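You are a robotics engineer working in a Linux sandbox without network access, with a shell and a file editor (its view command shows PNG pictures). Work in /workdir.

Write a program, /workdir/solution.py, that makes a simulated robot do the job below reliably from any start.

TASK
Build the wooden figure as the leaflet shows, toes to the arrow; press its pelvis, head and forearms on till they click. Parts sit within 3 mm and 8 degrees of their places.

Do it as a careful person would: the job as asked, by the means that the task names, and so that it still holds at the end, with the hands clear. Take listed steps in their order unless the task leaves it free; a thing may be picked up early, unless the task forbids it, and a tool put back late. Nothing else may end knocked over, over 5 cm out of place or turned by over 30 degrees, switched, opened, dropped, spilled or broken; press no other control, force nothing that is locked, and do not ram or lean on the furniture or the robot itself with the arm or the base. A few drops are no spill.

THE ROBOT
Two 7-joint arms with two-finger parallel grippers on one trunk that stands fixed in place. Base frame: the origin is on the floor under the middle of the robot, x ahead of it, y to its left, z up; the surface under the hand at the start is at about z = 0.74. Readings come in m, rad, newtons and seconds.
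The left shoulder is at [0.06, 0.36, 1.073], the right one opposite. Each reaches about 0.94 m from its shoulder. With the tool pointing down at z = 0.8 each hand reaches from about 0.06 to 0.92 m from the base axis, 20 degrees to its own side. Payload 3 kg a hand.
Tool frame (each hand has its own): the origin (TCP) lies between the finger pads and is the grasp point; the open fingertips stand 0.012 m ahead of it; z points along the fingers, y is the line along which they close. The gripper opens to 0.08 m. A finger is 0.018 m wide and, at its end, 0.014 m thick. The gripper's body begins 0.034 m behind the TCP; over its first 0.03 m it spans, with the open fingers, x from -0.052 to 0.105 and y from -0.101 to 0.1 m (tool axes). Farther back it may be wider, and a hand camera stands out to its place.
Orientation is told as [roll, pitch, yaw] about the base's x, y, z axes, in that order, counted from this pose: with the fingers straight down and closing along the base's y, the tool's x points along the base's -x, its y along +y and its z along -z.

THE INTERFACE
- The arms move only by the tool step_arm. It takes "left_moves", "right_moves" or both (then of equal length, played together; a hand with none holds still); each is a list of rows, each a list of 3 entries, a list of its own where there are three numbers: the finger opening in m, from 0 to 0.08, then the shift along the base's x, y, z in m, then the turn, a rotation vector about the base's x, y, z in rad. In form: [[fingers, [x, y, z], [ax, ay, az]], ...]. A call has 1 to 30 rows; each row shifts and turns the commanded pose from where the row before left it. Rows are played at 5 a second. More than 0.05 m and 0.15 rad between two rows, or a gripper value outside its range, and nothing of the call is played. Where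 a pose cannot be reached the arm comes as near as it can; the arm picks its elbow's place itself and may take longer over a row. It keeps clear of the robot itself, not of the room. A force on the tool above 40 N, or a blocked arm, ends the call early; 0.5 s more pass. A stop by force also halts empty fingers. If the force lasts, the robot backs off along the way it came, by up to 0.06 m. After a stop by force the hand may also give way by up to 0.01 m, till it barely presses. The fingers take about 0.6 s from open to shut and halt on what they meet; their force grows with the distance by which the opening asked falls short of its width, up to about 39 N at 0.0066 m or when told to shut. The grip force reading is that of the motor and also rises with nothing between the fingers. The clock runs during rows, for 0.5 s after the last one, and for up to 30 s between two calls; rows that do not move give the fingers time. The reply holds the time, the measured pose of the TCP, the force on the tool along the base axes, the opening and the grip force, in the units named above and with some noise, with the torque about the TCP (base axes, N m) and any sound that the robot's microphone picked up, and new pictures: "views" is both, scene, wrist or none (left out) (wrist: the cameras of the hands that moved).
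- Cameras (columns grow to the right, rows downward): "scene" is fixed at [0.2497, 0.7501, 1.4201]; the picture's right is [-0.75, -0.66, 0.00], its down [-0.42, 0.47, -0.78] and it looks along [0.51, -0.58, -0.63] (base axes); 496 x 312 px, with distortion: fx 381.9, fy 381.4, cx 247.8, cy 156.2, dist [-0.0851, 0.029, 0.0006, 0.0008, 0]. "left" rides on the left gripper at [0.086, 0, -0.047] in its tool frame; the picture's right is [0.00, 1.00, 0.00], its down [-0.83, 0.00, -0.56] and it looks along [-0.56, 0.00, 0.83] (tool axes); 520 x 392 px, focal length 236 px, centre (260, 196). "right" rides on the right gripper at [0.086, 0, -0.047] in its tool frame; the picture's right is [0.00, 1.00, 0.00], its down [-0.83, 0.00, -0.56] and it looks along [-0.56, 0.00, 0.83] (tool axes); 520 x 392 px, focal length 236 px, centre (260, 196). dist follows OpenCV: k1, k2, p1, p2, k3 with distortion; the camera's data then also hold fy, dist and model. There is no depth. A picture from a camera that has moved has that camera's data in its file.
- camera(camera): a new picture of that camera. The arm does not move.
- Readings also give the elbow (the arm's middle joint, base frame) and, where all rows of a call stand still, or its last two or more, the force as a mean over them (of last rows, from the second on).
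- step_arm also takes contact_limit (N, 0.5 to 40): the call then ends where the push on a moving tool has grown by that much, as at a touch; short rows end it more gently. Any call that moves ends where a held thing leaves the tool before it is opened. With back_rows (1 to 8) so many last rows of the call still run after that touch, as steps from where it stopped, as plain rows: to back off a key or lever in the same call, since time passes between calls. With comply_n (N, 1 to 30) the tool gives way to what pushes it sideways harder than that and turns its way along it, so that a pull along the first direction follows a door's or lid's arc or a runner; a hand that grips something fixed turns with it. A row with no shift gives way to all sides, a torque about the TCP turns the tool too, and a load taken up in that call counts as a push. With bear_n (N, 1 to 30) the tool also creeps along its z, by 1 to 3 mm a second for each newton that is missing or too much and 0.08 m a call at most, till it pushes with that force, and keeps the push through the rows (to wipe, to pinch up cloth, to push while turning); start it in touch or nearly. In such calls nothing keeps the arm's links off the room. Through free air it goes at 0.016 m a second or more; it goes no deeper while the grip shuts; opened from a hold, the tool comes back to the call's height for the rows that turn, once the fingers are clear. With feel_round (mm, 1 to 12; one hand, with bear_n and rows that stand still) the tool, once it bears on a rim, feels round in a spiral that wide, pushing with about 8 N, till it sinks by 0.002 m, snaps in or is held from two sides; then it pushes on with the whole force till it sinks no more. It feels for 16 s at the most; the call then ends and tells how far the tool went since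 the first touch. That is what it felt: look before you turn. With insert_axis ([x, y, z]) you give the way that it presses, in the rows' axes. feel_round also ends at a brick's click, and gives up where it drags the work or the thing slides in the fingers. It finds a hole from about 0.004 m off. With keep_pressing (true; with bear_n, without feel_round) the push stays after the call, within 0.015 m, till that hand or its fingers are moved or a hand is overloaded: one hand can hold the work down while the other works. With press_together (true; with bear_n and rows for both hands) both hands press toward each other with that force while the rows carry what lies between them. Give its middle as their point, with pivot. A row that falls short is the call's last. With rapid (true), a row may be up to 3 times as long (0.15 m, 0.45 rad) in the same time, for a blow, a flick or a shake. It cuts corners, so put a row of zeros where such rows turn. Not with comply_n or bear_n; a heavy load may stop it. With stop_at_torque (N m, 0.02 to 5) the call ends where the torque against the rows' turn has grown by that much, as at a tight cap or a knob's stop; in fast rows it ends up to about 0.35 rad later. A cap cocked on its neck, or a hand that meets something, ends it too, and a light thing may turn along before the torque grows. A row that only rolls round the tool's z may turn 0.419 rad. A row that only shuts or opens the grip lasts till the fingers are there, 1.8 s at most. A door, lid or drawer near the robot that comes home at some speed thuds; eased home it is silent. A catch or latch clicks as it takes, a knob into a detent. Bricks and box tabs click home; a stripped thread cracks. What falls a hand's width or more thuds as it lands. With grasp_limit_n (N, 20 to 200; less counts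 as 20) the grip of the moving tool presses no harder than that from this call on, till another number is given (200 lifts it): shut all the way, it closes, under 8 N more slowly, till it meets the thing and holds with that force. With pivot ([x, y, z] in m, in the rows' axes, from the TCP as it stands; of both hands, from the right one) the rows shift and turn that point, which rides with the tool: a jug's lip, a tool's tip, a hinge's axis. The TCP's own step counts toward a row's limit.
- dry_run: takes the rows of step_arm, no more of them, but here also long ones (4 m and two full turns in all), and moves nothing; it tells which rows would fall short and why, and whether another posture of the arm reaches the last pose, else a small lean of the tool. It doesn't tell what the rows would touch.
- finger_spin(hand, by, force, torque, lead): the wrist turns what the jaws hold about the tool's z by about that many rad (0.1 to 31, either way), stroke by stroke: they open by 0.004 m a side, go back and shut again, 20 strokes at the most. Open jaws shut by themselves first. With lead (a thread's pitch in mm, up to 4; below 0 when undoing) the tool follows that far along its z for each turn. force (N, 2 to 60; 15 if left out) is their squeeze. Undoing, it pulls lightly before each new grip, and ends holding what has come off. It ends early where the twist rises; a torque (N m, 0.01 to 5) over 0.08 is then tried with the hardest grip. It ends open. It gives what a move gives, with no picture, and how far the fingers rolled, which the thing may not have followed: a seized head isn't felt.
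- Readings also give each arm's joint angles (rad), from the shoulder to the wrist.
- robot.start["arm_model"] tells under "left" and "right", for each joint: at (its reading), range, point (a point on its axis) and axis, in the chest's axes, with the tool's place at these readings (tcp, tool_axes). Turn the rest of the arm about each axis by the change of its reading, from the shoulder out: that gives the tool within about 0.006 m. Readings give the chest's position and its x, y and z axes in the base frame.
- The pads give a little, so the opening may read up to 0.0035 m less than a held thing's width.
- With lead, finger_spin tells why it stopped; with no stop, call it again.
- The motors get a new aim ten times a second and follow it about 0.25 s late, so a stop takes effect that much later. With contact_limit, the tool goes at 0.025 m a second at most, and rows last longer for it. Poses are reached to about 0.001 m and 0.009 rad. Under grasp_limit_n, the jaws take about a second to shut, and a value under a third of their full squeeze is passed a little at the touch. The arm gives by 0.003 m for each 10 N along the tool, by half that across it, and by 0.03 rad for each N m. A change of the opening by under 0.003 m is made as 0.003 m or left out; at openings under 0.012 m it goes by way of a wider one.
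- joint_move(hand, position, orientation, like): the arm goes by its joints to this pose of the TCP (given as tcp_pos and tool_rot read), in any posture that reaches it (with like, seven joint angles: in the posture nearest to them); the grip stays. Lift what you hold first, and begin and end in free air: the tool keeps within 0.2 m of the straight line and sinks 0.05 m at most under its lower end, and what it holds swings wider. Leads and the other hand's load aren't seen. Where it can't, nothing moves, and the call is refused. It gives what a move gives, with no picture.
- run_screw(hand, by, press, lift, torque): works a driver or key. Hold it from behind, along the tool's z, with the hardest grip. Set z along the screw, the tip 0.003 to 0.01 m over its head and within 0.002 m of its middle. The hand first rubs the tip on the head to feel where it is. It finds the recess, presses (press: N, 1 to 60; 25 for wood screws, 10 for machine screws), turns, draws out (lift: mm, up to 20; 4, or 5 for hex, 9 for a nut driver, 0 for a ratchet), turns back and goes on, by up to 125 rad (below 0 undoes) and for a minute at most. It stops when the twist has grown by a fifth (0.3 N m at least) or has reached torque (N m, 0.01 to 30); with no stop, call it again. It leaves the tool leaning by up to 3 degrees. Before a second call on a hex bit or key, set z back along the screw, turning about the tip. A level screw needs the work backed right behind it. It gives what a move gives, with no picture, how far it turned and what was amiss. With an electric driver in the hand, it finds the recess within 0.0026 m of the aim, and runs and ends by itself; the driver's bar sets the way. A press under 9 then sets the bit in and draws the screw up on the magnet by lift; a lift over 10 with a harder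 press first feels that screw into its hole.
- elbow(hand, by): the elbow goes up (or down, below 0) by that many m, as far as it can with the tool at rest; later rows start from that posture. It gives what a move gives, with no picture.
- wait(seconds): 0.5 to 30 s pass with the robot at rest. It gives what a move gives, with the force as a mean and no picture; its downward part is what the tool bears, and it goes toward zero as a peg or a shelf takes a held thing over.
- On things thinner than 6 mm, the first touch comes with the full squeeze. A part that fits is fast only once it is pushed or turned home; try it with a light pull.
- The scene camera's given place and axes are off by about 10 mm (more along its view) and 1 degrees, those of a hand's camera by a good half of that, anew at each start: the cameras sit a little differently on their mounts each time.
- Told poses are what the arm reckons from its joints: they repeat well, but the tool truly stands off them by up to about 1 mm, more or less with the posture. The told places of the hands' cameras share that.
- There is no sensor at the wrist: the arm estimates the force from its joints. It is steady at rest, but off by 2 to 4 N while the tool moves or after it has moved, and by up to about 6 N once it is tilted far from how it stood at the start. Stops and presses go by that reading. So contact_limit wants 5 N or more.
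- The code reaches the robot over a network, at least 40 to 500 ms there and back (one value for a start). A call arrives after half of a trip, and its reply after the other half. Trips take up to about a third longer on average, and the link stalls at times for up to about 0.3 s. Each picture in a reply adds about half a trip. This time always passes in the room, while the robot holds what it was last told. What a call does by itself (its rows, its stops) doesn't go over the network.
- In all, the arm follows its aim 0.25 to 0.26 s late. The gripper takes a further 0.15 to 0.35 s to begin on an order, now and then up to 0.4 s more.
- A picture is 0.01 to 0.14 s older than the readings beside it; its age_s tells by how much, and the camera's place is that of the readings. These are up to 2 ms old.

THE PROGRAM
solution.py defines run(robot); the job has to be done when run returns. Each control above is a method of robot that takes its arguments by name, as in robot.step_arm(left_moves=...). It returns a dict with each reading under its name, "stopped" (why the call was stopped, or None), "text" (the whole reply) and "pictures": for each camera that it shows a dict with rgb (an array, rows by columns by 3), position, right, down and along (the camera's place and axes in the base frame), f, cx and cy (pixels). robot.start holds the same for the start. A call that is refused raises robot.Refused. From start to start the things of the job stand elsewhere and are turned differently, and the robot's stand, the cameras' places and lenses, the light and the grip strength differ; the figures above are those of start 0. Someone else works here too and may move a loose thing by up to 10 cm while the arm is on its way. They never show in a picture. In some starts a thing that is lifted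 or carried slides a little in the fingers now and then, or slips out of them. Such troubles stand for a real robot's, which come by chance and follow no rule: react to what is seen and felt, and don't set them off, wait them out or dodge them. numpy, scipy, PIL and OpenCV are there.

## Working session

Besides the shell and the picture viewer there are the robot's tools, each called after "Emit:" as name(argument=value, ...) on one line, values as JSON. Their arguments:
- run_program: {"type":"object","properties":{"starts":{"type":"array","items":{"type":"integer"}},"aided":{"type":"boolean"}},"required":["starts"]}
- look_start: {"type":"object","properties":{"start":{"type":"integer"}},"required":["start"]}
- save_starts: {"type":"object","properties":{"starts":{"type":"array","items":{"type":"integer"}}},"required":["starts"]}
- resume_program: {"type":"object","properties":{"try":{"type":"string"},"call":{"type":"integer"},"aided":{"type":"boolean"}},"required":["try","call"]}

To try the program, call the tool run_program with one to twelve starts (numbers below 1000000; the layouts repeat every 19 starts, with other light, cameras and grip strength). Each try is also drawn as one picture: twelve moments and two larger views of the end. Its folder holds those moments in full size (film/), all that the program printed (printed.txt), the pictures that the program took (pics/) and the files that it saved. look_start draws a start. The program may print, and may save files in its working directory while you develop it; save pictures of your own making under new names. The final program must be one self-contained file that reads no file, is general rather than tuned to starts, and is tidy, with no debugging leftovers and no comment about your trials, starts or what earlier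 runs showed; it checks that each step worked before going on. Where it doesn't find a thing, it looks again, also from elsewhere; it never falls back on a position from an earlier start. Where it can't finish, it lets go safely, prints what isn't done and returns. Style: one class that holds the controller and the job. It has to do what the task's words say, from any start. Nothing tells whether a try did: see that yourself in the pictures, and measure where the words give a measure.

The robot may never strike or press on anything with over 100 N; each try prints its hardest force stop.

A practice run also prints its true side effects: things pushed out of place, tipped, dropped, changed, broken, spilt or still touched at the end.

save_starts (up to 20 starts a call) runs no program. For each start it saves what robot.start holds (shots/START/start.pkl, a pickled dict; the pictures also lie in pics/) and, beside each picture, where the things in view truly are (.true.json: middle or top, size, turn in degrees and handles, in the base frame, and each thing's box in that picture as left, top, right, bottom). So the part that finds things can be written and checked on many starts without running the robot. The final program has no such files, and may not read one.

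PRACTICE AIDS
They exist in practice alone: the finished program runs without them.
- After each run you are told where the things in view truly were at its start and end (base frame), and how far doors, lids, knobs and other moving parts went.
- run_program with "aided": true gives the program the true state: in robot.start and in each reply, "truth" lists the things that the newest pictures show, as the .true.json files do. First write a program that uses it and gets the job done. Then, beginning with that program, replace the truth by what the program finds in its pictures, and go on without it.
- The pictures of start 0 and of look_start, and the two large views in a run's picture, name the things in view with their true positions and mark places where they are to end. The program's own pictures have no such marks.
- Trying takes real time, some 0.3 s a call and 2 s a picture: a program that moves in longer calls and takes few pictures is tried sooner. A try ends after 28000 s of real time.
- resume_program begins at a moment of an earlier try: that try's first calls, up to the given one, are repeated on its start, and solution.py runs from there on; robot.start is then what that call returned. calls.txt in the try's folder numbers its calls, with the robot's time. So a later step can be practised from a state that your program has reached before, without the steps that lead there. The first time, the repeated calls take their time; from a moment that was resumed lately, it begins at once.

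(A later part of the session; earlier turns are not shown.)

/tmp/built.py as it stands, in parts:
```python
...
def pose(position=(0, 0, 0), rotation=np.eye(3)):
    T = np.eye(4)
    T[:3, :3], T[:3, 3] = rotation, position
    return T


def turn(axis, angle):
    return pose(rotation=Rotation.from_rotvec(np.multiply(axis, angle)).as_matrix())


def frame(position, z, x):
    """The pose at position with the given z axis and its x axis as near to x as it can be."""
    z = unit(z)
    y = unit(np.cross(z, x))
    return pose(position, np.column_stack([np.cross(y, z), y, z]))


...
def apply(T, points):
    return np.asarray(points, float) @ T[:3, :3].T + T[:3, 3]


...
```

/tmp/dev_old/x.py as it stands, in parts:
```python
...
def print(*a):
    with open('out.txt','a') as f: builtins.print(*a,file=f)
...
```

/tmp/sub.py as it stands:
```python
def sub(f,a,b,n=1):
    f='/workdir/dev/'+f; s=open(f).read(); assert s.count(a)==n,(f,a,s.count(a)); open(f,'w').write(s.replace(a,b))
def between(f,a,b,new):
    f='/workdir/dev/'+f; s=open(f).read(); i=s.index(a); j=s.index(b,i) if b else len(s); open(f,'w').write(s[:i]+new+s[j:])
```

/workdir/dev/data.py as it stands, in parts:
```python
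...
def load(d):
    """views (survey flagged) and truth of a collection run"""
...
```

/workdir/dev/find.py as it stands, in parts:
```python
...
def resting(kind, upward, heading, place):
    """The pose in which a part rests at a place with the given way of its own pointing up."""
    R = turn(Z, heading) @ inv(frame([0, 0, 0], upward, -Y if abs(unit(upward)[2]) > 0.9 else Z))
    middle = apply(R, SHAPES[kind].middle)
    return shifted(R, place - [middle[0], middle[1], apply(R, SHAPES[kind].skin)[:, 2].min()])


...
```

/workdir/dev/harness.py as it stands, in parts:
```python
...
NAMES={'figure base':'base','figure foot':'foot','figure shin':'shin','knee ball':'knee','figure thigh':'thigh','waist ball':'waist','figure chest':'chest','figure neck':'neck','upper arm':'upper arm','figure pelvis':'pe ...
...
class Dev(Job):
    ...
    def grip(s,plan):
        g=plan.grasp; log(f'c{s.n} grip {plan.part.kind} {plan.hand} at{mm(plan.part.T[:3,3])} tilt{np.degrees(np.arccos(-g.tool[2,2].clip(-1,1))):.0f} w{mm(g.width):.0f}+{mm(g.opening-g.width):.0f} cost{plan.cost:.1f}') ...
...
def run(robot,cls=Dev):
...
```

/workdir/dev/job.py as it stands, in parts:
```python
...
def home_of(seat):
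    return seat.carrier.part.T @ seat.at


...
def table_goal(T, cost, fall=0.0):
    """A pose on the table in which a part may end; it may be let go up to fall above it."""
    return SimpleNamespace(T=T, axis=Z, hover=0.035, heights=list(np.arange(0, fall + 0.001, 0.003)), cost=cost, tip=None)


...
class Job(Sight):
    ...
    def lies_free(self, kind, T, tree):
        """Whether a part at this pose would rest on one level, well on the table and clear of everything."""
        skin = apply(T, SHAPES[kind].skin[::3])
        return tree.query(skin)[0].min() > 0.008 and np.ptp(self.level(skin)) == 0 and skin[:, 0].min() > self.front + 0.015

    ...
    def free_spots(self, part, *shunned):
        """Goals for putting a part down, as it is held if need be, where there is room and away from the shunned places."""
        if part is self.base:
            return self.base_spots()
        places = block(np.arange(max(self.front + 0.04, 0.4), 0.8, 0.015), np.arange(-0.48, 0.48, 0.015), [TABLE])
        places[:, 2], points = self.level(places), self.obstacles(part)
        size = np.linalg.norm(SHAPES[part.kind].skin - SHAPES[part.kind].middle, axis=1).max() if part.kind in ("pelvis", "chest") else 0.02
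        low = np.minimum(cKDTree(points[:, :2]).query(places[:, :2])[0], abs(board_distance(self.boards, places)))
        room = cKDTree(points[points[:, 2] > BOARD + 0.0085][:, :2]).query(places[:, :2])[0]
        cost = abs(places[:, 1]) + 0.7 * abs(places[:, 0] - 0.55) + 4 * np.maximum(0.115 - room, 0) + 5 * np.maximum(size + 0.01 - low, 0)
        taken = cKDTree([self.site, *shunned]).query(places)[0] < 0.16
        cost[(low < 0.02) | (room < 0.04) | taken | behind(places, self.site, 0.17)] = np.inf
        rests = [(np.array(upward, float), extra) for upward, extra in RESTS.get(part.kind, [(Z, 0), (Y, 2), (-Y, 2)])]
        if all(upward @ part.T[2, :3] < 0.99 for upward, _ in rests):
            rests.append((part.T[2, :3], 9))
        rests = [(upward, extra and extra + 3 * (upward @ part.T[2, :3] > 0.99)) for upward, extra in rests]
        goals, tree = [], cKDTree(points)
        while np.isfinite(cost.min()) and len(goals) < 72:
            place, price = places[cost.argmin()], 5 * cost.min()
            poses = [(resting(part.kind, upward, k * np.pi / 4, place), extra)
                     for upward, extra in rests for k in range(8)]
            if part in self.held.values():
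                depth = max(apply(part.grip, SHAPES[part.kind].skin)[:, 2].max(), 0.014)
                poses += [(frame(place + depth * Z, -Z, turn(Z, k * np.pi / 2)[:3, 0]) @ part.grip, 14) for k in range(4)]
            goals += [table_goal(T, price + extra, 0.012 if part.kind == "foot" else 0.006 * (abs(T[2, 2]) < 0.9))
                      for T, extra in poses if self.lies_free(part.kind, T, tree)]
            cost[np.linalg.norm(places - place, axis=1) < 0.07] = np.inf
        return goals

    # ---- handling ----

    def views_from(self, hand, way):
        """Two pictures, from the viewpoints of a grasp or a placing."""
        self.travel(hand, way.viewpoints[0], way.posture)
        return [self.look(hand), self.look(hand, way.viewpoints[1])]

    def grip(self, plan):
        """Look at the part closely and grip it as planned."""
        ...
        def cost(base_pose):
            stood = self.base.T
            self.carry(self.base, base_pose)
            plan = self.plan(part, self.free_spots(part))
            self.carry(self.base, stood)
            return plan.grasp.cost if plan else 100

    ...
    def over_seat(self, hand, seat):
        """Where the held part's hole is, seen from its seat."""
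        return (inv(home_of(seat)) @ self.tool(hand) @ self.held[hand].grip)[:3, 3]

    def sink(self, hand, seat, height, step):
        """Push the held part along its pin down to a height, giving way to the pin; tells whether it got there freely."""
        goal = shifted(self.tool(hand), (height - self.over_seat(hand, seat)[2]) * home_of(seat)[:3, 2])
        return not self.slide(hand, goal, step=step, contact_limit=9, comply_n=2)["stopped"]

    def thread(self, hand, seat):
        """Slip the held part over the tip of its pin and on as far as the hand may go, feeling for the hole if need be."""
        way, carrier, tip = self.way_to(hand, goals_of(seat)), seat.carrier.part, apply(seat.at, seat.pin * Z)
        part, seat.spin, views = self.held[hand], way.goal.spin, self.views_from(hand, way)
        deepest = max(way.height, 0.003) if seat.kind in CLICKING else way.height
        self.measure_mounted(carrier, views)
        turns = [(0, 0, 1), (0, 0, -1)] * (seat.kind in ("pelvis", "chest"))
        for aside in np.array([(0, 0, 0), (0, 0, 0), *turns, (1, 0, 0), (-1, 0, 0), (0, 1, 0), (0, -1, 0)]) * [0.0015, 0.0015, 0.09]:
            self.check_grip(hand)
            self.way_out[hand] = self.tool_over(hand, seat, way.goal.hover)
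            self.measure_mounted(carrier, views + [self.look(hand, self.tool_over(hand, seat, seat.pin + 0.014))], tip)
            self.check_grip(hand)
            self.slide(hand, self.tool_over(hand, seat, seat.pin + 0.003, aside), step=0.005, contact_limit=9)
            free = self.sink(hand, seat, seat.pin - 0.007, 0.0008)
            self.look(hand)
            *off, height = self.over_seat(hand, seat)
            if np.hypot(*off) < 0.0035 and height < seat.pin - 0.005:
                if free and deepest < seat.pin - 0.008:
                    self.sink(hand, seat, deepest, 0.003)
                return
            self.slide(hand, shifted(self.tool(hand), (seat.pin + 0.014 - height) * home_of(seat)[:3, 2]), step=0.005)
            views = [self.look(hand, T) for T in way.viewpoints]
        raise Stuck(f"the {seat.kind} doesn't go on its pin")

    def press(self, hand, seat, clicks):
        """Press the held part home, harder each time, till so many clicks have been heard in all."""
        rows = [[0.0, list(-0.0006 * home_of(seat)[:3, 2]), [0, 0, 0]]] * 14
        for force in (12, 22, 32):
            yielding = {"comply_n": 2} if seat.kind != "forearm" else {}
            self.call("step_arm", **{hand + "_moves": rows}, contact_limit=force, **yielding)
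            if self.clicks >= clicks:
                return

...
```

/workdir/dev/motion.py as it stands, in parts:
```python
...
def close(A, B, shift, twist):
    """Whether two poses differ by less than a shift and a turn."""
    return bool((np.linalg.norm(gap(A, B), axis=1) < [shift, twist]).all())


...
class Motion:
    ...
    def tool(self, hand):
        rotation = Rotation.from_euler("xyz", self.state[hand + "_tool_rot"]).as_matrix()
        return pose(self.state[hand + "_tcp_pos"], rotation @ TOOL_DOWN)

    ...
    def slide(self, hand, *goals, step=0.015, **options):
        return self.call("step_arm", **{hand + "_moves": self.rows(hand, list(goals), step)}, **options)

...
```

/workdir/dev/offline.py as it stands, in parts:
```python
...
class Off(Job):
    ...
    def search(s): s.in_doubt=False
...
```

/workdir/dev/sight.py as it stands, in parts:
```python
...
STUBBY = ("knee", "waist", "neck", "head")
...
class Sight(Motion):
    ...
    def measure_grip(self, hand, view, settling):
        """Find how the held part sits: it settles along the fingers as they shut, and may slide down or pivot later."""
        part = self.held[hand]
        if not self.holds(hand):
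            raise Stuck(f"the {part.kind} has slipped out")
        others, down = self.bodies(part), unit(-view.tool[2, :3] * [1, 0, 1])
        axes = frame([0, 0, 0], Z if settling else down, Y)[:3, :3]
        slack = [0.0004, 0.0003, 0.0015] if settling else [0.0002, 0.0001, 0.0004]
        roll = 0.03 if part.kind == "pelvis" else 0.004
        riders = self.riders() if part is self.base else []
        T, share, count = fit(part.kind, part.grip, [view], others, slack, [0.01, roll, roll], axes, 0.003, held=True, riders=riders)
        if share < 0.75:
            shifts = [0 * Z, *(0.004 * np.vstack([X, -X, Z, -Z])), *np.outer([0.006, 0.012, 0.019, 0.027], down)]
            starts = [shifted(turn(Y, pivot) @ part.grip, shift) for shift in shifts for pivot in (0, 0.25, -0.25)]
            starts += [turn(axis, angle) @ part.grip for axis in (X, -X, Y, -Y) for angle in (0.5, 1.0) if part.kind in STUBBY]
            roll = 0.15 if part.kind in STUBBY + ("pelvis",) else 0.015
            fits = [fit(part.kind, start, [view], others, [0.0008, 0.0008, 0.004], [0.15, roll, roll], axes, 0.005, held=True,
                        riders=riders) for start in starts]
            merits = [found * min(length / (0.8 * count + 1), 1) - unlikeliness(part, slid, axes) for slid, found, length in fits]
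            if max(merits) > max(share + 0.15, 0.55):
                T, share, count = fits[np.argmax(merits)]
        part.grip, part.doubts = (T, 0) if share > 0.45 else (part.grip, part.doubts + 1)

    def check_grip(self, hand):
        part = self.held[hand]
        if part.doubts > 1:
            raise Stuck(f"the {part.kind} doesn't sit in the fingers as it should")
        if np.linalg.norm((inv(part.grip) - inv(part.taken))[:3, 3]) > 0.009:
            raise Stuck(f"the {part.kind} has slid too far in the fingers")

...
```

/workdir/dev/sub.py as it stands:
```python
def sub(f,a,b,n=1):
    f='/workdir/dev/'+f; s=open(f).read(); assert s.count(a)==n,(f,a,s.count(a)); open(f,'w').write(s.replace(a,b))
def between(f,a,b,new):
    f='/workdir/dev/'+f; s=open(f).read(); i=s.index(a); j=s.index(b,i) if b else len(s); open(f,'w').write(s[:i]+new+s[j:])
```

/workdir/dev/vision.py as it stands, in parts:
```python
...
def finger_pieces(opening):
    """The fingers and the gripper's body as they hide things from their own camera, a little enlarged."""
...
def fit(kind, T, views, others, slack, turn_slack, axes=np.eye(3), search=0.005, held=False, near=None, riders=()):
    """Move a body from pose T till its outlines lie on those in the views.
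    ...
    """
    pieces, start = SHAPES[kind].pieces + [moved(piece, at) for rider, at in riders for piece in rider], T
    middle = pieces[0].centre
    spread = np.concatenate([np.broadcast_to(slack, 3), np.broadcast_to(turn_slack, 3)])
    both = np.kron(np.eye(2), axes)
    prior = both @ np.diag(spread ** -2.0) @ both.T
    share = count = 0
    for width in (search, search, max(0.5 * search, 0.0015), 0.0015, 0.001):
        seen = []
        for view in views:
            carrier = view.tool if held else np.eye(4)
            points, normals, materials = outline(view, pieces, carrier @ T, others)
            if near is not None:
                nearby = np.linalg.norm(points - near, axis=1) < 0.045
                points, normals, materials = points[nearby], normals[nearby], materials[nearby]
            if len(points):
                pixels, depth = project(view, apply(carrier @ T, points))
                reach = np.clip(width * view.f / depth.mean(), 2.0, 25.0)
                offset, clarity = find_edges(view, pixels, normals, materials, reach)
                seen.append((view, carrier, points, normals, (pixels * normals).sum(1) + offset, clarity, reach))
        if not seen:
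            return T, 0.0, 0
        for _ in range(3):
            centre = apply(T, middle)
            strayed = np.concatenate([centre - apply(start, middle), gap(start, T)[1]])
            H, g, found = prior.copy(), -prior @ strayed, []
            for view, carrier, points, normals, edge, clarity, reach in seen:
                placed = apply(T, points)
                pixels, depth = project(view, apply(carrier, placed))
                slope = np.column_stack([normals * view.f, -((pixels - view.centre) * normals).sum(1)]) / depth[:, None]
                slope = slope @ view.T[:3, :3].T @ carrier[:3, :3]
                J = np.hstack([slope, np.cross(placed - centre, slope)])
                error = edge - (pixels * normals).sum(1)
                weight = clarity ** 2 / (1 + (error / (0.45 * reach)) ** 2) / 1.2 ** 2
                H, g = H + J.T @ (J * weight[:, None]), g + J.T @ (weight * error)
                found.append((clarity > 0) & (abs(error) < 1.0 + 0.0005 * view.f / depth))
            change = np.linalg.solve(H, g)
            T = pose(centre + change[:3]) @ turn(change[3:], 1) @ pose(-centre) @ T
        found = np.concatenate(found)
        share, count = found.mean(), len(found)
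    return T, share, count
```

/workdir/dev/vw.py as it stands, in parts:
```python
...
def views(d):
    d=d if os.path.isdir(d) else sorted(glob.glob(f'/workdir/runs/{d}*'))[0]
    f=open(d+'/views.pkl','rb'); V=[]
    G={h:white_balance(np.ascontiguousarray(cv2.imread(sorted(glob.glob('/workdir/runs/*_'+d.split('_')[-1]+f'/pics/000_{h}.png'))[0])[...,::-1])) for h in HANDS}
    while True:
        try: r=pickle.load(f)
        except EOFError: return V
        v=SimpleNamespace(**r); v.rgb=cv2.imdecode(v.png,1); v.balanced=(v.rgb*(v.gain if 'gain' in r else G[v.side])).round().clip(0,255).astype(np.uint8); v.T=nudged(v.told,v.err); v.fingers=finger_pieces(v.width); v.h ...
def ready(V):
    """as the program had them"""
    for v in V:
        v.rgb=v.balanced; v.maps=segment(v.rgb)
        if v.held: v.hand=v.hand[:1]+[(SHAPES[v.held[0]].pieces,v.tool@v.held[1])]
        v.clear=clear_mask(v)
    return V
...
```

```bash
cd /workdir/dev; cat > gs4.py <<'E'
"""gs4.py KIND RUN... : replays measure_grip over logged holds; errors against truth in the views over the seat"""
from vw import *
from harness import NAMES as NM
from sight import *
MID={k:(lambda c:(c.min(0)+c.max(0))/2)(np.vstack([p.corners for p in s.pieces])) for k,s in SHAPES.items()}
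kind=sys.argv[1]; f=f'/tmp/holds_{kind}.pkl'
if len(sys.argv)>2:
    H=[]
    for r in sys.argv[2:]:
        V=views(r); cur=[]
        for i,v in enumerate(V+[SimpleNamespace(held=None)]):
            if v.held and v.held[0]==kind: v.i=i; v.run=r; cur.append(v)
            elif cur: H.append(cur[:16]); cur=[]
    for h in H: ready(h)
    pickle.dump(H,open(f,'wb')); sys.exit()
for h in pickle.load(open(f,'rb')):
    if len(h)<3 or h[-1].tool[2,3]<0.9: continue
    p=SimpleNamespace(kind=kind,grip=h[0].held[1],doubts=0,number=1); s=SimpleNamespace(held={'h':p},holds=lambda h:True,base=None); out=''
    for k,v in enumerate(h[1:]):
        v.hand=[(finger_pieces(v.width),v.tool)]; s.bodies=lambda *a:[(SHAPES[a].pieces,T) for a,T in v.bodies]
        Sight.measure_grip(s,'h',v,False); t=[t for t in v.truth if NM.get(t['name'])==kind]; W=v.tool@p.grip
        if t and W[2,2]>0.99 and k in(2,3,6,7,10,14):
            t=t[0]; e=1000*(apply(W,MID[kind])-t['centre']); out+=f" {v.i}:[{e[0]:.1f} {e[1]:.1f} {e[2]:.1f} y{(np.degrees(np.arctan2(W[1,0],W[0,0]))-t['yaw']+90)%180-90:.0f}]"
    print(h[0].run[-2:],out,flush=True)
E
export OPENBLAS_NUM_THREADS=1; python3 gs4.py pelvis $(cd ../runs; ls -d 02[5-7]_*); python3 gs4.py pelvis > /tmp/g0.txt; python3 - <<'E'
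from sub import *
sub('vision.py','''        found = np.concatenate(found)
        share, count = found.mean(), len(found)''','''        found = np.concatenate(found)
        share, count = np.average(found, weights=np.concatenate(worth)), len(found)''')
sub('vision.py','''        seen = []
        for view in views:
            carrier =''','''        seen, worth = [], []
        for view in views:
            carrier =''')
sub('vision.py','''clarity, reach))
        if not seen:''','''clarity, reach))
                worth.append(np.where(materials == STEEL, 0.3 if held else 1.0, 1.0))
        if not seen:''')
sub('sight.py','''        roll = 0.03 if part.kind == "pelvis" else 0.004
        riders = self.riders() if part is self.base else []
        T, share, count = fit(part.kind, part.grip, [view], others, slack, [0.01, roll, roll], axes, 0.003, held=True, riders=riders)
''','''        rolls = (part.kind == "pelvis") * (1 - (part.grip[:3, 2] @ axes[:, 1:]) ** 2)
        riders = self.riders() if part is self.base else []
        T, share, count = fit(part.kind, part.grip, [view], others, slack, [0.01, *0.004 + 0.026 * rolls], axes, 0.003,
                              held=True, riders=riders)
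''')
sub('sight.py','''            roll = 0.15 if part.kind in STUBBY + ("pelvis",) else 0.015
            fits = [fit(part.kind, start, [view], others, [0.0008, 0.0008, 0.004], [0.15, roll, roll], axes, 0.005, held=True,
                        riders=riders) for start in starts]''','''            turn_slack = [0.15, *0.015 + 0.135 * np.maximum(rolls, part.kind in STUBBY)]
            fits = [fit(part.kind, start, [view], others, [0.0008, 0.0008, 0.004], turn_slack, axes, 0.005, held=True, riders=riders)
                    for start in starts]''')
E
python3 gs4.py pelvis > /tmp/g1.txt; paste -d'\n' /tmp/g0.txt /tmp/g1.txt | cut -c1-170
```

```text
66  180:[-1.7 -0.5 0.5 y-2] 181:[-1.6 0.0 -0.1 y-1] 184:[-0.2 -0.5 -0.5 y-0] 185:[0.1 -0.5 -0.3 y-0]
66  180:[-1.7 -0.5 0.5 y-2] 181:[-1.6 0.0 -0.1 y-1] 184:[-0.5 -0.5 -0.5 y-1] 185:[-0.3 -0.4 -0.2 y-1]
68  113:[-0.3 1.2 0.7 y0] 114:[-1.4 1.5 0.5 y2]
68  113:[-0.2 1.2 0.7 y0] 114:[-1.2 1.5 0.4 y1]
70  149:[-1.9 0.1 1.7 y-1] 150:[-1.2 -0.4 1.5 y0]
70  149:[-2.0 0.1 1.7 y-0] 150:[-1.2 -0.4 1.5 y0]
71  301:[1.4 -0.0 -1.0 y0] 302:[2.0 0.8 -0.9 y0]
71  301:[1.4 -0.0 -1.1 y0] 302:[2.0 0.8 -0.9 y0]
72  109:[2.0 -1.1 -0.4 y0] 110:[2.3 -1.3 -0.2 y-0]
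72  109:[2.0 -1.1 -0.4 y-0] 110:[2.3 -1.3 -0.2 y-1]
73  103:[-0.1 -0.5 0.8 y-0] 104:[1.2 0.2 0.7 y0]
73  103:[0.2 -0.5 0.7 y-0] 104:[1.3 0.3 0.6 y0]
75  136:[0.6 -0.7 -1.2 y0] 137:[0.5 -0.3 -0.8 y0]
75  136:[0.5 -0.7 -1.2 y-0] 137:[0.4 -0.3 -0.8 y-0]
74  158:[-1.5 0.8 3.3 y-2] 159:[-1.1 0.8 2.9 y-2] 162:[-1.0 0.9 8.6 y2] 163:[0.2 0.8 6.5 y7] 166:[1.2 0.5 5.0 y8] 170:[1.1 0.8 4.7 y8]
74  158:[-1.3 0.8 3.3 y0] 159:[-0.8 0.8 2.8 y-0] 162:[-0.2 0.6 1.1 y-0] 163:[0.4 0.8 1.3 y-1] 166:[0.9 0.6 1.5 y-0] 170:[0.8 0.8 1.5 y-0]
76  115:[-0.2 0.4 -2.7 y1] 116:[0.6 0.7 -1.8 y2] 119:[0.3 0.0 -2.0 y-0] 120:[-0.6 0.1 -1.4 y-1]
76  115:[-0.4 0.3 -2.7 y-1] 116:[0.3 0.6 -1.7 y-0] 119:[0.0 0.0 -2.0 y-0] 120:[-0.8 0.1 -1.3 y-1]
77  162:[-1.0 -2.2 -2.6 y-0] 163:[-0.7 -1.5 -3.3 y0]
77  162:[-1.0 -2.2 -2.6 y-0] 163:[-0.7 -1.5 -3.3 y0]
78  123:[-0.3 -0.3 0.9 y-0] 124:[0.3 -0.0 1.2 y-1] 127:[0.6 0.1 0.8 y0] 128:[0.6 0.4 0.6 y-0] 131:[0.3 -0.7 0.5 y0] 135:[0.5 0.0 0.2 y-0]
78  123:[-0.1 -0.3 0.9 y-0] 124:[0.4 -0.0 1.2 y-1] 127:[0.6 0.1 0.7 y-0] 128:[0.5 0.4 0.6 y-0] 131:[0.3 -0.7 0.5 y-0] 135:[0.4 0.0 0.2 y-1]
79  139:[0.1 -0.1 0.6 y-1] 140:[0.4 -0.2 0.6 y-1] 143:[0.1 0.3 0.5 y-1] 144:[0.5 0.6 0.4 y-1] 147:[0.4 0.1 0.5 y1] 151:[0.6 0.3 0.5 y-1]
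79  139:[-0.1 -0.0 0.6 y-0] 140:[0.3 -0.2 0.6 y0] 143:[0.1 0.4 0.5 y-0] 144:[0.5 0.6 0.3 y-1] 147:[0.5 0.1 0.4 y0] 151:[0.6 0.3 0.5 y-0]
80  121:[0.6 1.0 -1.5 y1] 122:[1.0 0.9 -1.4 y0]
80  121:[0.6 1.0 -1.5 y-0] 122:[1.0 0.9 -1.4 y-0]
```

```bash
cd /workdir/dev; for r in 76 78 79; do echo "#### $r"; awk '/^== step 14/{f=1} /^== step 16/{f=0} f' ../runs/027_start$r/out.txt | grep -v "grip pelvis d\|carrier base" | sed 's/ changed by as much as was asked; the commanded pose now lies//' | cut -c1-150 | head -48; done
```

```text
#### 76
== step 14 put the pelvis on c274 t624.8 real495
c274 grip pelvis left at[520.8 150.7 758.7] tilt0 w52+16 cost0.5
   v111 see pelvis d[-1.2 -0.7 -2.3] sh0.90/369 err[-1.3 -0.3 -0.1] tilt96/96 yaw90/90
   v115 c288 over seat [-0.2  0.  19.3] pin16 F[ 2.7 -2.5  1.2]
   v116 c290 over seat [-0.1  1.5 11.8] pin16 F[ 4.4 -1.6  5.3]
   v119 c295 over seat [-0.4 -0.6 19.4] pin16 F[ 2.5 -2.8  1.9]
   v120 c297 over seat [-0.   0.8 10.3] pin16 F[ 4.8 -3.8  0.5]
   v120 c297 over seat [-0.   0.8 10.3] pin16 F[ 4.8 -3.8  0.5]
   c299 step_arm lim=12 None [] l F[ 4.8 -4.2  5.2] p[602.6   1.7 922.7]
   c300 step_arm lim=22 None [] l F[ 4.8 -2.5  7.1] p[602.5   1.7 922.6]
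   c301 step_arm lim=32 None [] l F[ 3.3 -1.7 11.7] p[602.5   1.6 922.4]
   v121 sits pelvis True d[-0.4 -0.3  0.3] sh0.99/157 w0.97 err[-0.5 -0.1 -0.7] tilt0/0 yaw89/90
== step 15 press the clicking parts home c303 t696.3 real539
c303 grip pelvis left at[601.5   1.9 907.9] tilt90 w52+16 cost2.0
   v123 carrier pelvis d[ 0.2 -0.2  0.1] a[ 0.   0.2 -0.2] sh0.95/316 err[-0.1 -0.4 -0.6] tilt0/0 yaw89/90
   c310 step_arm lim=12 None [] l F[ 2.4 -3.1  6.5] p[601.6   1.5 922.9]
   c311 step_arm lim=22 None [] l F[ 1.6 -2.5  4.5] p[601.6   1.5 923. ]
   c312 step_arm lim=32 None [] l F[ 1.8 -2.5  5.1] p[601.7   1.5 923. ]
!! STUCK no click was heard @ fasten
c314 grip pelvis right at[601.7   1.7 907.9] tilt90 w52+16 cost2.2
   v126 carrier pelvis d[0.7 0.5 1.7] a[-0.  -0.1  0.2] sh0.91/314 err[-0.6  0.2  1.1] tilt0/0 yaw89/90
   c323 step_arm lim=12 None [] r F[-1.9  2.6  5.3] p[601.8   1.5 923.6]
   c324 step_arm lim=22 None [] r F[-2.8  1.2  6.5] p[601.7   1.7 923.6]
   c325 step_arm lim=32 None [] r F[-3.6  1.8  6.7] p[601.9   1.9 923.6]
!! STUCK no click was heard @ fasten
c327 grip pelvis left at[602.4   2.2 909.6] tilt62 w29+16 cost2.4
   v129 carrier pelvis d[-1.1 -1.2 -1.7] a[-0.1 -0.   1.2] sh0.85/288 err[-0.7 -0.9 -0.7] tilt0/0 yaw91/90
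   c336 step_arm lim=12 None [] l F[1.5 0.4 3.5] p[601.9   0.1 923.1]
   c337 step_arm lim=22 None [] l F[1.5 0.4 3.5] p[601.9   0.1 923.1]
   c338 step_arm lim=32 None [] l F[1.2 0.4 3.7] p[601.9   0.1 923.1]
!! STUCK no click was heard @ fasten
#### 78
== step 14 put the pelvis on c296 t660.5 real465
c296 grip pelvis right at[ 714.9 -391.7  757.2] tilt2 w52+16 cost0.3
   v119 see pelvis d[-0.1  0.4 -0. ] sh0.93/368 err[ 1.  -0.6  1.7] tilt92/93 yaw-125/-125
   v123 c311 over seat [ 0.1 -0.3 18.9] pin16 F[2.1 0.2 0.2]
   c312 step_arm lim=9 row 11 :  [] r F[2.4 0.8 1.1] p[635.1   0.6 936.1]
   v124 c313 over seat [ 0.1 -0.6 13.9] pin16 F[2.4 0.9 1.1]
   v127 c318 over seat [ 0.3  0.5 18.5] pin16 F[ 3.7 -1.4  1.4]
   c319 step_arm lim=9 row 11 :  [] r F[ 1.7 -0.4  1. ] p[635.3   0.4 936. ]
   v128 c320 over seat [ 0.2 -0.3 13.3] pin16 F[ 1.4 -0.3  1.6]
   v131 c325 over seat [-0.3  0.5 18.5] pin16 F[ 5.  -1.2  1. ]
   c326 step_arm lim=9 row 12 :  [] r F[ 4.2 -0.9  0.8] p[636.2   0.7 938.2]
   v132 c327 over seat [-0.1  0.8 15.1] pin16 F[ 4.2 -1.1  0.5]
   v135 c332 over seat [ 0.7  0.4 19.1] pin16 F[ 3.  -2.9  0.2]
   c333 step_arm lim=9 row 10 :  [] r F[ 2.5 -2.3  3. ] p[636.1   0.  938.4]
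   v136 c334 over seat [ 0.7  0.5 15.3] pin16 F[ 2.8 -2.2  2.4]
   v139 c339 over seat [ 1.  -0.3 19.6] pin16 F[ 1.5 -1.3  0.4]
   v140 c341 over seat [ 0.5 -0.6  7.7] pin16 F[2.1 0.5 2.4]
   v140 c341 over seat [ 0.5 -0.6  7.7] pin16 F[2.1 0.5 2.4]
   c343 step_arm lim=12 None [] r F[ 2.3 -2.5  3.8] p[635.1   0.1 923.3]
   c344 step_arm lim=22 None [] r F[ 3.3 -1.9  6.7] p[635.    0.  923.1]
   c345 step_arm lim=32 None ['heard: snap'] r F[ 1.9 -2.8 11.5] p[635.1   0.3 922.1]
   v141 sits pelvis True d[-1.3 -0.3  0.3] sh0.98/156 w0.97 err[0.8 0.5 1.4] tilt0/0 yaw90/90
== step 15 press the clicking parts home c347 t768.7 real531
#### 79
== step 14 put the pelvis on c329 t825.1 real540
c329 grip pelvis right at[ 520.4 -465.1  758. ] tilt2 w52+16 cost0.6
   v135 see pelvis d[-0.6 -0.1 -0.5] sh0.92/372 err[-0.8 -0.   1. ] tilt96/96 yaw180/180
   v139 c343 over seat [-0.6 -0.1 19.1] pin16 F[ 1.5 -2.2  1.3]
   c344 step_arm lim=9 row 14 :  [] r F[ 1.3 -2.2  2.3] p[595.1  -2.  936.5]
   v140 c345 over seat [-0.  -0.5 13.3] pin16 F[ 1.5 -2.2  1.8]
   v143 c350 over seat [-0.9 -0.  19.1] pin16 F[ 1.7 -1.8  0.8]
   c351 step_arm lim=9 row 13 :  [] r F[ 2.6 -1.   3. ] p[595.3  -1.7 936.3]
   v144 c352 over seat [-0.1  0.5 12.9] pin16 F[ 2.7 -1.1  2.1]
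   v147 c357 over seat [-0.1 -0.2 19. ] pin16 F[ 1.6 -1.3  0.7]
   c358 step_arm lim=9 row 12 :  [] r F[ 1.8 -2.   2.5] p[595.   -1.6 937.6]
   v148 c359 over seat [-0.1 -0.3 14.8] pin16 F[ 2.  -2.2  1.9]
   v151 c364 over seat [-0.4 -1.  19.2] pin16 F[ 1.4 -2.1  2.4]
   c365 step_arm lim=9 row 14 :  [] r F[ 1.1 -2.4  2.6] p[595.2  -2.1 936.5]
   v152 c366 over seat [-0.  -0.1 13.8] pin16 F[ 1.1 -2.6  2. ]
   v155 c371 over seat [ 1.3 -0.4 19.5] pin16 F[ 2.4 -2.6  1.9]
   v156 c373 over seat [ 0.4 -0.6  8.7] pin16 F[ 2.4 -0.9  1.4]
   v156 c373 over seat [ 0.4 -0.6  8.7] pin16 F[ 2.4 -0.9  1.4]
   c375 step_arm lim=12 None [] r F[ 5.1 -0.8  4.2] p[594.3  -2.6 923.6]
   c376 step_arm lim=22 None [] r F[5.8 0.3 7.1] p[593.9  -2.4 923.5]
   c377 step_arm lim=32 None ['heard: snap'] r F[ 6.8  1.3 11.2] p[594.5  -1.9 922.4]
   v157 sits pelvis True d[-1.4 -0.2 -0.6] sh0.99/157 w0.97 err[1.4 0.2 1.3] tilt0/0 yaw91/91
== step 15 press the clicking parts home c379 t948.9 real607
```

```bash
cd /workdir/dev; python3 - <<'E'
from sub import *
between('job.py','        goals, tree = [], cKDTree(points)\n        while np.isfinite(cost.min())','    # ---- handling ----','''        goals, tree = [], cKDTree(points)
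        for hand in [hand for hand in HANDS if self.held[hand] is part] or HANDS:
            prices, enough = np.where(HANDS[hand] * places[:, 1] > -0.1, 5 * cost, np.inf), len(goals) + 48
            while np.isfinite(prices.min()) and len(goals) < enough:
                place = places[prices.argmin()]
                poses = [(resting(part.kind, upward, k * np.pi / 4, place), extra) for upward, extra in rests for k in range(8)]
                if self.held[hand] is part:
                    depth = max(apply(part.grip, SHAPES[part.kind].skin)[:, 2].max(), 0.014)
                    poses += [(frame(place + depth * Z, -Z, turn(Z, k * np.pi / 2)[:3, 0]) @ part.grip, 14) for k in range(4)]
                goals += [table_goal(T, prices.min() + extra, 0.012 if part.kind == "foot" else 0.006 * (abs(T[2, 2]) < 0.9))
                          for T, extra in poses if self.lies_free(part.kind, T, tree)]
                prices[np.linalg.norm(places - place, axis=1) < 0.07] = np.inf
        return goals + [table_goal(part.T, 20, 0.006)] * (part in self.held.values())

''')
sub('job.py','''        for force in (12, 22, 32):
            yielding = {"comply_n": 2} if seat.kind != "forearm" else {}
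''','''        for force in (12, 20, 32):
            yielding = {"comply_n": 2} if force == 12 and seat.kind != "forearm" else {}
''')
sub('sight.py','''        if np.linalg.norm((inv(part.grip) - inv(part.taken))[:3, 3]) > 0.009:''','''        if not close(inv(part.grip), inv(part.taken), 0.009, 0.12 if part.kind == "pelvis" else np.pi):''')
E
grep -n "660\.\|661\." ../runs/027_start78/calls.txt | cut -c1-120; grep -n " 825\.\|825.1" ../runs/027_start79/calls.txt | cut -c1-120; head -3 ../runs/027_start78/calls.txt | cut -c1-200;  grep -h -A1 "step_arm lim=12\|step_arm lim=22\|step_arm lim=32" ../runs/02[67]*/out.txt | grep snap | awk '{print $3}' | sort | uniq -c
```

```text
296:296 660.5 s step_arm
329:329 825.1 s step_arm
1 2.7 s joint_move
2 3.7 s joint_move
3 4.5 s step_arm
     20 lim=12
      4 lim=22
      7 lim=32
```

```bash
cd /workdir/dev; cat > st.py <<'E'
"""st.py RUNGLOB: threading tries per kind"""
import glob,re,sys,collections
R=collections.defaultdict(list)
for d in sorted(sum((glob.glob('/workdir/runs/'+g) for g in sys.argv[1:]),[])):
    kind=None; seq=[]; prev=''
    def flush():
        if seq: R[kind].append((d[-2:],seq[:]))
        seq.clear()
    for l in open(d+'/out.txt'):
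        m=re.match(r'c\d+ grip (.*?) (left|right) at',l)
        if m or l.startswith('=='): flush(); kind=m and m.group(1) or kind; n=0
        m=re.search(r'v(\d+) c(\d+) over seat \[(.*?)\] pin(\d+)',l)
        if m:
            x,y,z=map(float,m.group(3).split()); 
            if seq and seq[-1][0]==m.group(1): seq[-1]=(m.group(1),z-int(m.group(4)),x,y)
            else: seq.append((m.group(1),z-int(m.group(4)),x,y))
    flush()
for k,L in R.items():
    bad=[(r,[round(s[1],1) for s in q[1::2]]) for r,q in L if len(q)>2]
    print(k,len(L),'retried',len(bad),*[f'{r}:{q}' for r,q in bad])
E
python3 st.py '02[5-7]_*' | cut -c1-600
```

```text
foot 27 retried 2 68:[-1.0, -39.7] 77:[-1.8, -4.4, -6.5]
shin 26 retried 0
knee 27 retried 2 70:[-41.3, -35.2] 70:[1.8, -38.9]
thigh 27 retried 2 66:[3.6, 3.6, 3.8, -5.5] 71:[-73.6, -18.0]
pelvis 13 retried 5 66:[-2.2, -12.0] 74:[1.2, 6.1, 3.8, 3.6, 2.8, 2.9, 2.8, 2.3] 76:[-4.2, -5.7] 78:[-2.1, -2.7, -0.9, -0.7, -8.3] 79:[-2.7, -3.1, -1.2, -2.2, -7.3]
waist 12 retried 0
chest 12 retried 0
neck 13 retried 1 66:[-1.6, -20.4, -31.7]
head 12 retried 0
upper arm 24 retried 0
forearm 24 retried 2 72:[0.7, 1.5, 1.3, -1.3, 0.8, -6.5] 80:[-1.8, -6.2]
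```

```bash
cd /workdir/dev; python3 - <<'E'
from sub import *
sub('job.py','def sink(self, hand, seat, height, step):','def sink(self, hand, seat, height, step, force=9):')
sub('job.py','step=step, contact_limit=9, comply_n=2)','step=step, contact_limit=force, comply_n=2)')
sub('job.py','''            free = self.sink(hand, seat, seat.pin - 0.007, 0.0008)
''','''            free = self.sink(hand, seat, seat.pin - 0.007, 0.0008)
            if not free and seat.kind == "pelvis" and self.over_seat(hand, seat)[2] < seat.pin:
                free = self.sink(hand, seat, seat.pin - 0.009, 0.0006, 15)
''')
E
echo "027_start78 14" > resume.txt; echo 15 > last.txt
```

```text
(no output)
```

Emit:
resume_program(try="027_start78", call=296, aided=true)

```text
start 78: the program ran to its end; ended at 719 s after 25 calls; force stops 0; side effects: none; picture: runs/028_start78/film.png
truly, at the start (base frame, m): figure base middle [0.724, 0.042, 0.832], turned -73.0 degrees; figure foot middle [0.465, 0.161, 0.747], turned -71.0 degrees; figure shin middle [0.431, 0.292, 0.769], turned -86.0 degrees; knee ball middle [0.62, 0.229, 0.747], turned -52.0 degrees; figure thigh middle [0.385, 0.186, 0.769], turned 80.0 degrees; figure foot middle [0.367, 0.23, 0.747], turned 86.0 degrees; figure shin middle [0.497, 0.318, 0.777], turned -86.0 degrees; knee ball middle [0.564, 0.064, 0.747], turned 93.0 degrees; figure thigh middle [0.439, 0.355, 0.769], turned 172.0 degrees; waist ball middle [0.447, -0.007, 0.748], turned -94.0 degrees; figure chest middle [0.684, -0.207, 0.77], turned -45.0 degrees; figure neck middle [0.428, -0.068, 0.746], turned 115.0 degrees; upper arm middle [0.464, 0.095, 0.77], turned 158.0 degrees; upper arm middle [0.345, 0.09, 0.77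], turned -114.0 degrees; figure pelvis middle [0.662, -0.354, 0.753], turned -125.0 degrees; figure head middle [0.541, -0.099, 0.754], turned 30.0 degrees
truly, at the end (base frame, m): figure base middle [0.636, 0.0, 0.832], turned -90.0 degrees; figure foot middle [0.624, 0.013, 0.769], turned -86.0 degrees; figure shin middle [0.636, -0.014, 0.806], turned -141.0 degrees; knee ball middle [0.636, 0.014, 0.842], turned -29.0 degrees; figure thigh middle [0.636, -0.014, 0.878], turned 77.0 degrees; figure foot middle [0.624, -0.014, 0.769], turned -88.0 degrees; figure shin middle [0.636, 0.015, 0.806], turned -87.0 degrees; knee ball middle [0.636, -0.013, 0.842], turned 81.0 degrees; figure thigh middle [0.636, 0.014, 0.878], turned 169.0 degrees; waist ball middle [0.447, -0.007, 0.748], turned -94.0 degrees; figure chest middle [0.684, -0.207, 0.77], turned -45.0 degrees; figure neck middle [0.428, -0.068, 0.746], turned 115.0 degrees; upper arm middle [0.464, 0.095, 0.77], turned 158.0 degrees; upper arm middle [0.345, 0.09, 0.77], turned -114.0 degrees; figure pelvis middle [0.636, 0.0, 0.971], turned 90.0 degrees; figure head middle [0.541, -0.099, 0.754], turned 30.0 degrees
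The figure is built.
done 321 8 719.0
```

```bash
cd /workdir/dev; sed 's/ changed by as much as was asked; the commanded pose now lies//' ../runs/028_start78/out.txt | cut -c1-150 | head -40; echo "027_start79 14" > resume.txt
```

```text
== step 14 put the pelvis on c296 t660.5 real0
c296 grip pelvis right at[ 714.9 -391.7  757.2] tilt2 w52+16 cost0.3
   v1 see pelvis d[-0.3  0.2  0. ] sh0.95/368 err[ 0.9 -0.8  1.7] tilt93/93 yaw-125/-125
   v2 grip pelvis d[-0.4 -0.3  0.5] a[-0.2 -0.5 -0. ] sh1.00/165 err[ 1.3 -1.   1. ] tilt93/93 yaw-126/-125
   v3 grip pelvis d[1.2 0.2 0.3] a[-0.1  0.2  0. ] sh0.99/142 err[-0.5 -0.2  1.5] tilt0/0 yaw89/89
   v4 carrier base d[0.  0.  2.1] a[ 0.  -0.1 -0. ] sh0.98/153 err[0.8 0.6 0.9] tilt0/0 yaw-90/-90
   v5 carrier base d[-0.1 -0.   0. ] a[-0.  0. -0.] sh0.98/41 err[0.7 0.6 0.9] tilt0/0 yaw-90/-90
   v5 c311 over seat [-0.3 -0.3 19.2] pin16 F[1.9 1.  0.7]
   c312 step_arm lim=9 row 11 :  [] r F[ 3.5 -0.3  0.8] p[636.    1.  937.6]
   v5 c312 over seat [-0.4 -0.1 14.1] pin16 F[ 3.5 -0.3  0.8]
   v5 c312 over seat [-0.4 -0.1 14.1] pin16 F[ 3.5 -0.3  0.8]
   c313 step_arm lim=15 None [] r F[ 3.3 -0.5  1.1] p[635.5   0.6 933. ]
   v6 c314 over seat [ 0.1 -0.7  9.3] pin16 F[ 3.4 -0.4  1.2]
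   v6 c314 over seat [ 0.1 -0.7  9.3] pin16 F[ 3.4 -0.4  1.2]
   c316 step_arm lim=12 None [] r F[ 3.7 -0.9  4.2] p[635.2   0.2 924.4]
   c317 step_arm lim=20 None ['heard: snap'] r F[-0.8 -4.3 20.2] p[635.5   0.2 923.3]
   v7 sits pelvis True d[-0.5 -0.  -0. ] sh1.00/153 w0.97 err[0.7 0.6 1.3] tilt0/0 yaw90/90
== step 15 press the clicking parts home c319 t714.0 real28
```

Emit:
resume_program(try="027_start79", call=329, aided=true)

```text
start 79: the program ran to its end; ended at 965 s after 56 calls; force stops 0; side effects: none; picture: runs/029_start79/film.png
truly, at the start (base frame, m): figure base middle [0.535, 0.093, 0.832], turned 96.0 degrees; figure foot middle [0.385, 0.021, 0.747], turned 13.0 degrees; figure shin middle [0.602, 0.299, 0.777], turned -13.0 degrees; knee ball middle [0.366, 0.199, 0.747], turned -178.0 degrees; figure thigh middle [0.389, 0.094, 0.769], turned -68.0 degrees; figure foot middle [0.552, 0.523, 0.747], turned 137.0 degrees; figure shin middle [0.41, 0.17, 0.769], turned 70.0 degrees; knee ball middle [0.547, 0.218, 0.747], turned -18.0 degrees; figure thigh middle [0.448, 0.26, 0.769], turned 89.0 degrees; waist ball middle [0.336, -0.177, 0.748], turned -86.0 degrees; figure chest middle [0.748, -0.175, 0.77], turned -74.0 degrees; figure neck middle [0.67, -0.069, 0.746], turned 109.0 degrees; upper arm middle [0.306, 0.104, 0.77], turned 124.0 degrees; upper arm middle [0.39, -0.04, 0.77], turned 105.0 degrees; figure pelvis middle [0.571, -0.038, 0.75], turned -106.0 degrees; figure head middle [0.653, -0.377, 0.753], turned -104.0 degrees
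truly, at the end (base frame, m): figure base middle [0.596, -0.002, 0.832], turned -90.0 degrees; figure foot middle [0.584, -0.016, 0.769], turned -89.0 degrees; figure shin middle [0.596, 0.012, 0.806], turned -32.0 degrees; knee ball middle [0.597, -0.017, 0.842], turned -159.0 degrees; figure thigh middle [0.597, -0.016, 0.878], turned -38.0 degrees; figure foot middle [0.584, 0.012, 0.769], turned -93.0 degrees; figure shin middle [0.596, -0.016, 0.806], turned 127.0 degrees; knee ball middle [0.596, 0.012, 0.842], turned -59.0 degrees; figure thigh middle [0.597, 0.012, 0.878], turned 137.0 degrees; waist ball middle [0.336, -0.177, 0.748], turned -86.0 degrees; figure chest middle [0.748, -0.175, 0.77], turned -74.0 degrees; figure neck middle [0.67, -0.069, 0.746], turned 109.0 degrees; upper arm middle [0.306, 0.104, 0.77], turned 124.0 degrees; upper arm middle [0.39, -0.04, 0.77], turned 105.0 degrees; figure pelvis middle [0.596, -0.002, 0.971], turned 91.0 degrees; figure head middle [0.653, -0.377, 0.753], turned -104.0 degrees
The figure is built.
done 385 24 965.2
```

```bash
cd /workdir/dev; sed 's/ changed by as much as was asked; the commanded pose now lies//' ../runs/029_start79/out.txt | cut -c1-150 | head -90
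```

```text
== step 14 put the pelvis on c329 t825.1 real0
c329 grip pelvis right at[ 520.4 -465.1  758. ] tilt2 w52+16 cost0.6
   v1 see pelvis d[-0.7  0.1 -0.6] sh0.93/375 err[-0.9  0.1  0.8] tilt96/96 yaw180/180
   v2 grip pelvis d[-0.5  0.1  1.2] a[-0.   0.3 -0.2] sh0.95/159 err[-0.7 -0.7 -0.2] tilt96/96 yaw180/180
   v3 grip pelvis d[ 0.7 -0.1  0.1] a[ 0.2 -0.5  0.2] sh0.96/123 err[ 0.2 -0.1 -0.1] tilt1/1 yaw90/90
   v4 carrier base d[-1.5 -0.4  1.7] a[-0.  -0.1  0.8] sh0.94/52 err[0.4 0.2 0.5] tilt0/0 yaw-90/-91
   v5 carrier base d[-0.1 -0.   0.1] a[0.  0.  0.2] sh0.93/44 err[0.3 0.1 0.6] tilt0/0 yaw-89/-91
   v5 c343 over seat [-0.2 -0.1 18.9] pin16 F[ 3.1 -2.8  0.9]
   c344 step_arm lim=9 row 12 :  [] r F[ 0.9 -3.7 -0.6] p[595.   -2.1 935.1]
   v5 c344 over seat [ 0.5 -0.1 12.3] pin16 F[ 0.9 -3.7 -0.6]
   v5 c344 over seat [ 0.5 -0.1 12.3] pin16 F[ 0.9 -3.7 -0.6]
   c345 step_arm lim=15 None [] r F[ 3.6 -4.3  1.7] p[594.8  -2.1 934.8]
   v6 c346 over seat [ 0.4 -0.1 12. ] pin16 F[ 2.2 -3.1  1.5]
   v9 carrier base d[-0.4 -0.1  0.5] a[ 0. -0. -0.] sh0.91/45 err[-0.   0.1  1.1] tilt0/0 yaw-89/-90
   v9 c351 over seat [ 0.1  0.1 19.7] pin16 F[ 0.8 -0.9  1.7]
   c352 step_arm lim=9 row 15 :  [] r F[ 0.9 -2.6  2.7] p[594.8  -2.3 936. ]
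   v9 c352 over seat [ 0.5  0.  12.7] pin16 F[ 0.9 -2.6  2.7]
   v9 c352 over seat [ 0.5  0.  12.7] pin16 F[ 0.9 -2.6  2.7]
   c353 step_arm lim=15 None [] r F[ 3.1 -1.2  4.7] p[594.7  -2.5 935.9]
   v10 c354 over seat [ 0.6  0.  12.6] pin16 F[ 3.1 -1.2  4.5]
   v13 carrier base d[ 0.  -0.1 -0.2] a[-0.  0.  0.] sh0.98/42 err[-0.  0.  1.] tilt0/0 yaw-89/-90
   v13 c359 over seat [ 0.2 -0.3 19.1] pin16 F[ 3.3 -1.5  1. ]
   c360 step_arm lim=9 row 12 :  [] r F[ 1.4 -3.   3.2] p[595.1  -2.2 937. ]
   v13 c360 over seat [-0.   0.2 14.1] pin16 F[ 1.4 -3.   3.2]
   v13 c360 over seat [-0.   0.2 14.1] pin16 F[ 1.4 -3.   3.2]
   c361 step_arm lim=15 None [] r F[ 0.7 -5.1  7.2] p[595.1  -2.6 936.8]
   v14 c362 over seat [ 0.4  0.3 13.8] pin16 F[ 0.8 -4.9  7.1]
   v17 carrier base d[ 0.7 -0.2 -0.4] a[0.  0.  0.1] sh0.93/41 err[ 0.6 -0.2  0.6] tilt0/0 yaw-89/-90
   v17 c367 over seat [-0.5 -0.1 18.6] pin16 F[ 1.9 -2.4 -0.1]
   c368 step_arm lim=9 row 10 :  [] r F[ 1.  -2.5  2.4] p[595.2  -1.9 937. ]
   v17 c368 over seat [-0.2 -0.4 14.3] pin16 F[ 1.  -2.5  2.4]
   v17 c368 over seat [-0.2 -0.4 14.3] pin16 F[ 1.  -2.5  2.4]
   c369 step_arm lim=15 None [] r F[ 1.1 -2.1  5.3] p[594.9  -1.8 936.6]
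   v18 c370 over seat [-0.2 -0.6 14.2] pin16 F[ 1.2 -2.2  5.3]
   v21 carrier base d[0.  0.3 0.1] a[-0.  -0.   0.2] sh0.95/42 err[0.7 0.2 0.7] tilt0/0 yaw-89/-90
   v21 c375 over seat [ 1.2 -0.3 19.7] pin16 F[ 1.8 -3.   0.8]
   c376 step_arm lim=9 row 13 :  [] r F[ 2.5 -1.6  0.6] p[595.3  -2.3 935.1]
   v21 c376 over seat [ 0.6 -0.4 12.6] pin16 F[ 2.5 -1.6  0.6]
   v21 c376 over seat [ 0.6 -0.4 12.6] pin16 F[ 2.5 -1.6  0.6]
   c377 step_arm lim=15 None [] r F[ 1.  -2.1  3.9] p[594.9  -2.4 931.5]
   v22 c378 over seat [ 0.6 -0.7  8.6] pin16 F[ 1.  -2.1  3.8]
   v22 c378 over seat [ 0.6 -0.7  8.6] pin16 F[ 1.  -2.1  3.8]
   c380 step_arm lim=12 None [] r F[ 2.7 -1.1  2.4] p[595.   -2.4 923.1]
   c381 step_arm lim=20 None ['heard: snap'] r F[-1.8 -4.5 17.1] p[595.2  -2.4 922. ]
   v23 sits pelvis True d[-0.8 -0.3 -0.4] sh0.99/154 w0.97 err[0.7 0.2 1.2] tilt0/0 yaw91/91
== step 15 press the clicking parts home c383 t959.6 real89
```

```bash
cd /workdir/dev; python3 - <<'E'
from sub import *
sub('job.py','def sink(self, hand, seat, height, step, force=9):','def sink(self, hand, seat, height, step):')
sub('job.py','step=step, contact_limit=force, comply_n=2)','step=step, contact_limit=9, comply_n=2)')
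sub('job.py','''                free = self.sink(hand, seat, seat.pin - 0.009, 0.0006, 15)
''','''                self.wriggle(hand, seat)
''')
sub('job.py','''    def thread(self''','''    def wriggle(self, hand, seat):
        """Twist the held part to and fro about its seat's axis while bearing down on it."""
        home = home_of(seat)
        goals = [home @ pose(-depth * Z) @ turn(Z, angle) @ inv(home) @ self.tool(hand)
                 for depth, angle in ((0.003, 0.045), (0.007, -0.045), (0.01, 0))]
        self.slide(hand, *goals, step=0.0005, contact_limit=15, comply_n=2)

    def thread(self''')
E
```

```text
(no output)
```

Emit:
resume_program(try="027_start79", call=329, aided=true)

```text
start 79: the program ran to its end; ended at 887 s after 23 calls; force stops 0; side effects: none; picture: runs/030_start79/film.png
truly, at the start (base frame, m): figure base middle [0.535, 0.093, 0.832], turned 96.0 degrees; figure foot middle [0.385, 0.021, 0.747], turned 13.0 degrees; figure shin middle [0.602, 0.299, 0.777], turned -13.0 degrees; knee ball middle [0.366, 0.199, 0.747], turned -178.0 degrees; figure thigh middle [0.389, 0.094, 0.769], turned -68.0 degrees; figure foot middle [0.552, 0.523, 0.747], turned 137.0 degrees; figure shin middle [0.41, 0.17, 0.769], turned 70.0 degrees; knee ball middle [0.547, 0.218, 0.747], turned -18.0 degrees; figure thigh middle [0.448, 0.26, 0.769], turned 89.0 degrees; waist ball middle [0.336, -0.177, 0.748], turned -86.0 degrees; figure chest middle [0.748, -0.175, 0.77], turned -74.0 degrees; figure neck middle [0.67, -0.069, 0.746], turned 109.0 degrees; upper arm middle [0.306, 0.104, 0.77], turned 124.0 degrees; upper arm middle [0.39, -0.04, 0.77], turned 105.0 degrees; figure pelvis middle [0.571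, -0.038, 0.75], turned -106.0 degrees; figure head middle [0.653, -0.377, 0.753], turned -104.0 degrees
truly, at the end (base frame, m): figure base middle [0.596, -0.002, 0.832], turned -90.0 degrees; figure foot middle [0.584, -0.016, 0.769], turned -89.0 degrees; figure shin middle [0.596, 0.012, 0.806], turned -32.0 degrees; knee ball middle [0.596, -0.016, 0.842], turned -160.0 degrees; figure thigh middle [0.596, -0.016, 0.878], turned -38.0 degrees; figure foot middle [0.584, 0.012, 0.769], turned -93.0 degrees; figure shin middle [0.596, -0.016, 0.806], turned 127.0 degrees; knee ball middle [0.596, 0.012, 0.842], turned -60.0 degrees; figure thigh middle [0.596, 0.012, 0.878], turned 136.0 degrees; waist ball middle [0.336, -0.177, 0.748], turned -86.0 degrees; figure chest middle [0.748, -0.175, 0.77], turned -74.0 degrees; figure neck middle [0.67, -0.069, 0.746], turned 109.0 degrees; upper arm middle [0.306, 0.104, 0.77], turned 124.0 degrees; upper arm middle [0.39, -0.04, 0.77], turned 105.0 degrees; figure pelvis middle [0.596, -0.002, 0.971], turned 91.0 degrees; figure head middle [0.653, -0.377, 0.753], turned -104.0 degrees
The figure is built.
done 352 8 887.0
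```

```bash
cd /workdir/dev; sed 's/ changed by as much as was asked; the commanded pose now lies//' ../runs/030_start79/out.txt | cut -c1-150 | tail -n +8 | uniq | head -60
```

```text
   v5 carrier base d[-0.2 -0.   0.2] a[-0.   0.   0.4] sh0.95/44 err[-0.4  0.   1.2] tilt0/0 yaw-89/-91
   v5 c343 over seat [-0.9 -0.2 19. ] pin16 F[ 2.2 -1.5  1.1]
   v6 c345 over seat [0.2 0.7 8.4] pin16 F[ 1.3 -0.2  1.9]
   c347 step_arm lim=12 None [] r F[ 1.7 -2.2  4.8] p[594.7  -2.3 923.6]
   c348 step_arm lim=20 None ['heard: snap'] r F[-2.7 -4.5 20.2] p[594.8  -2.3 922.7]
   v7 sits pelvis True d[ 0.1 -0.3 -0.6] sh0.99/153 w0.97 err[-0.4  0.   1.6] tilt0/0 yaw91/91
== step 15 press the clicking parts home c350 t881.4 real34
```

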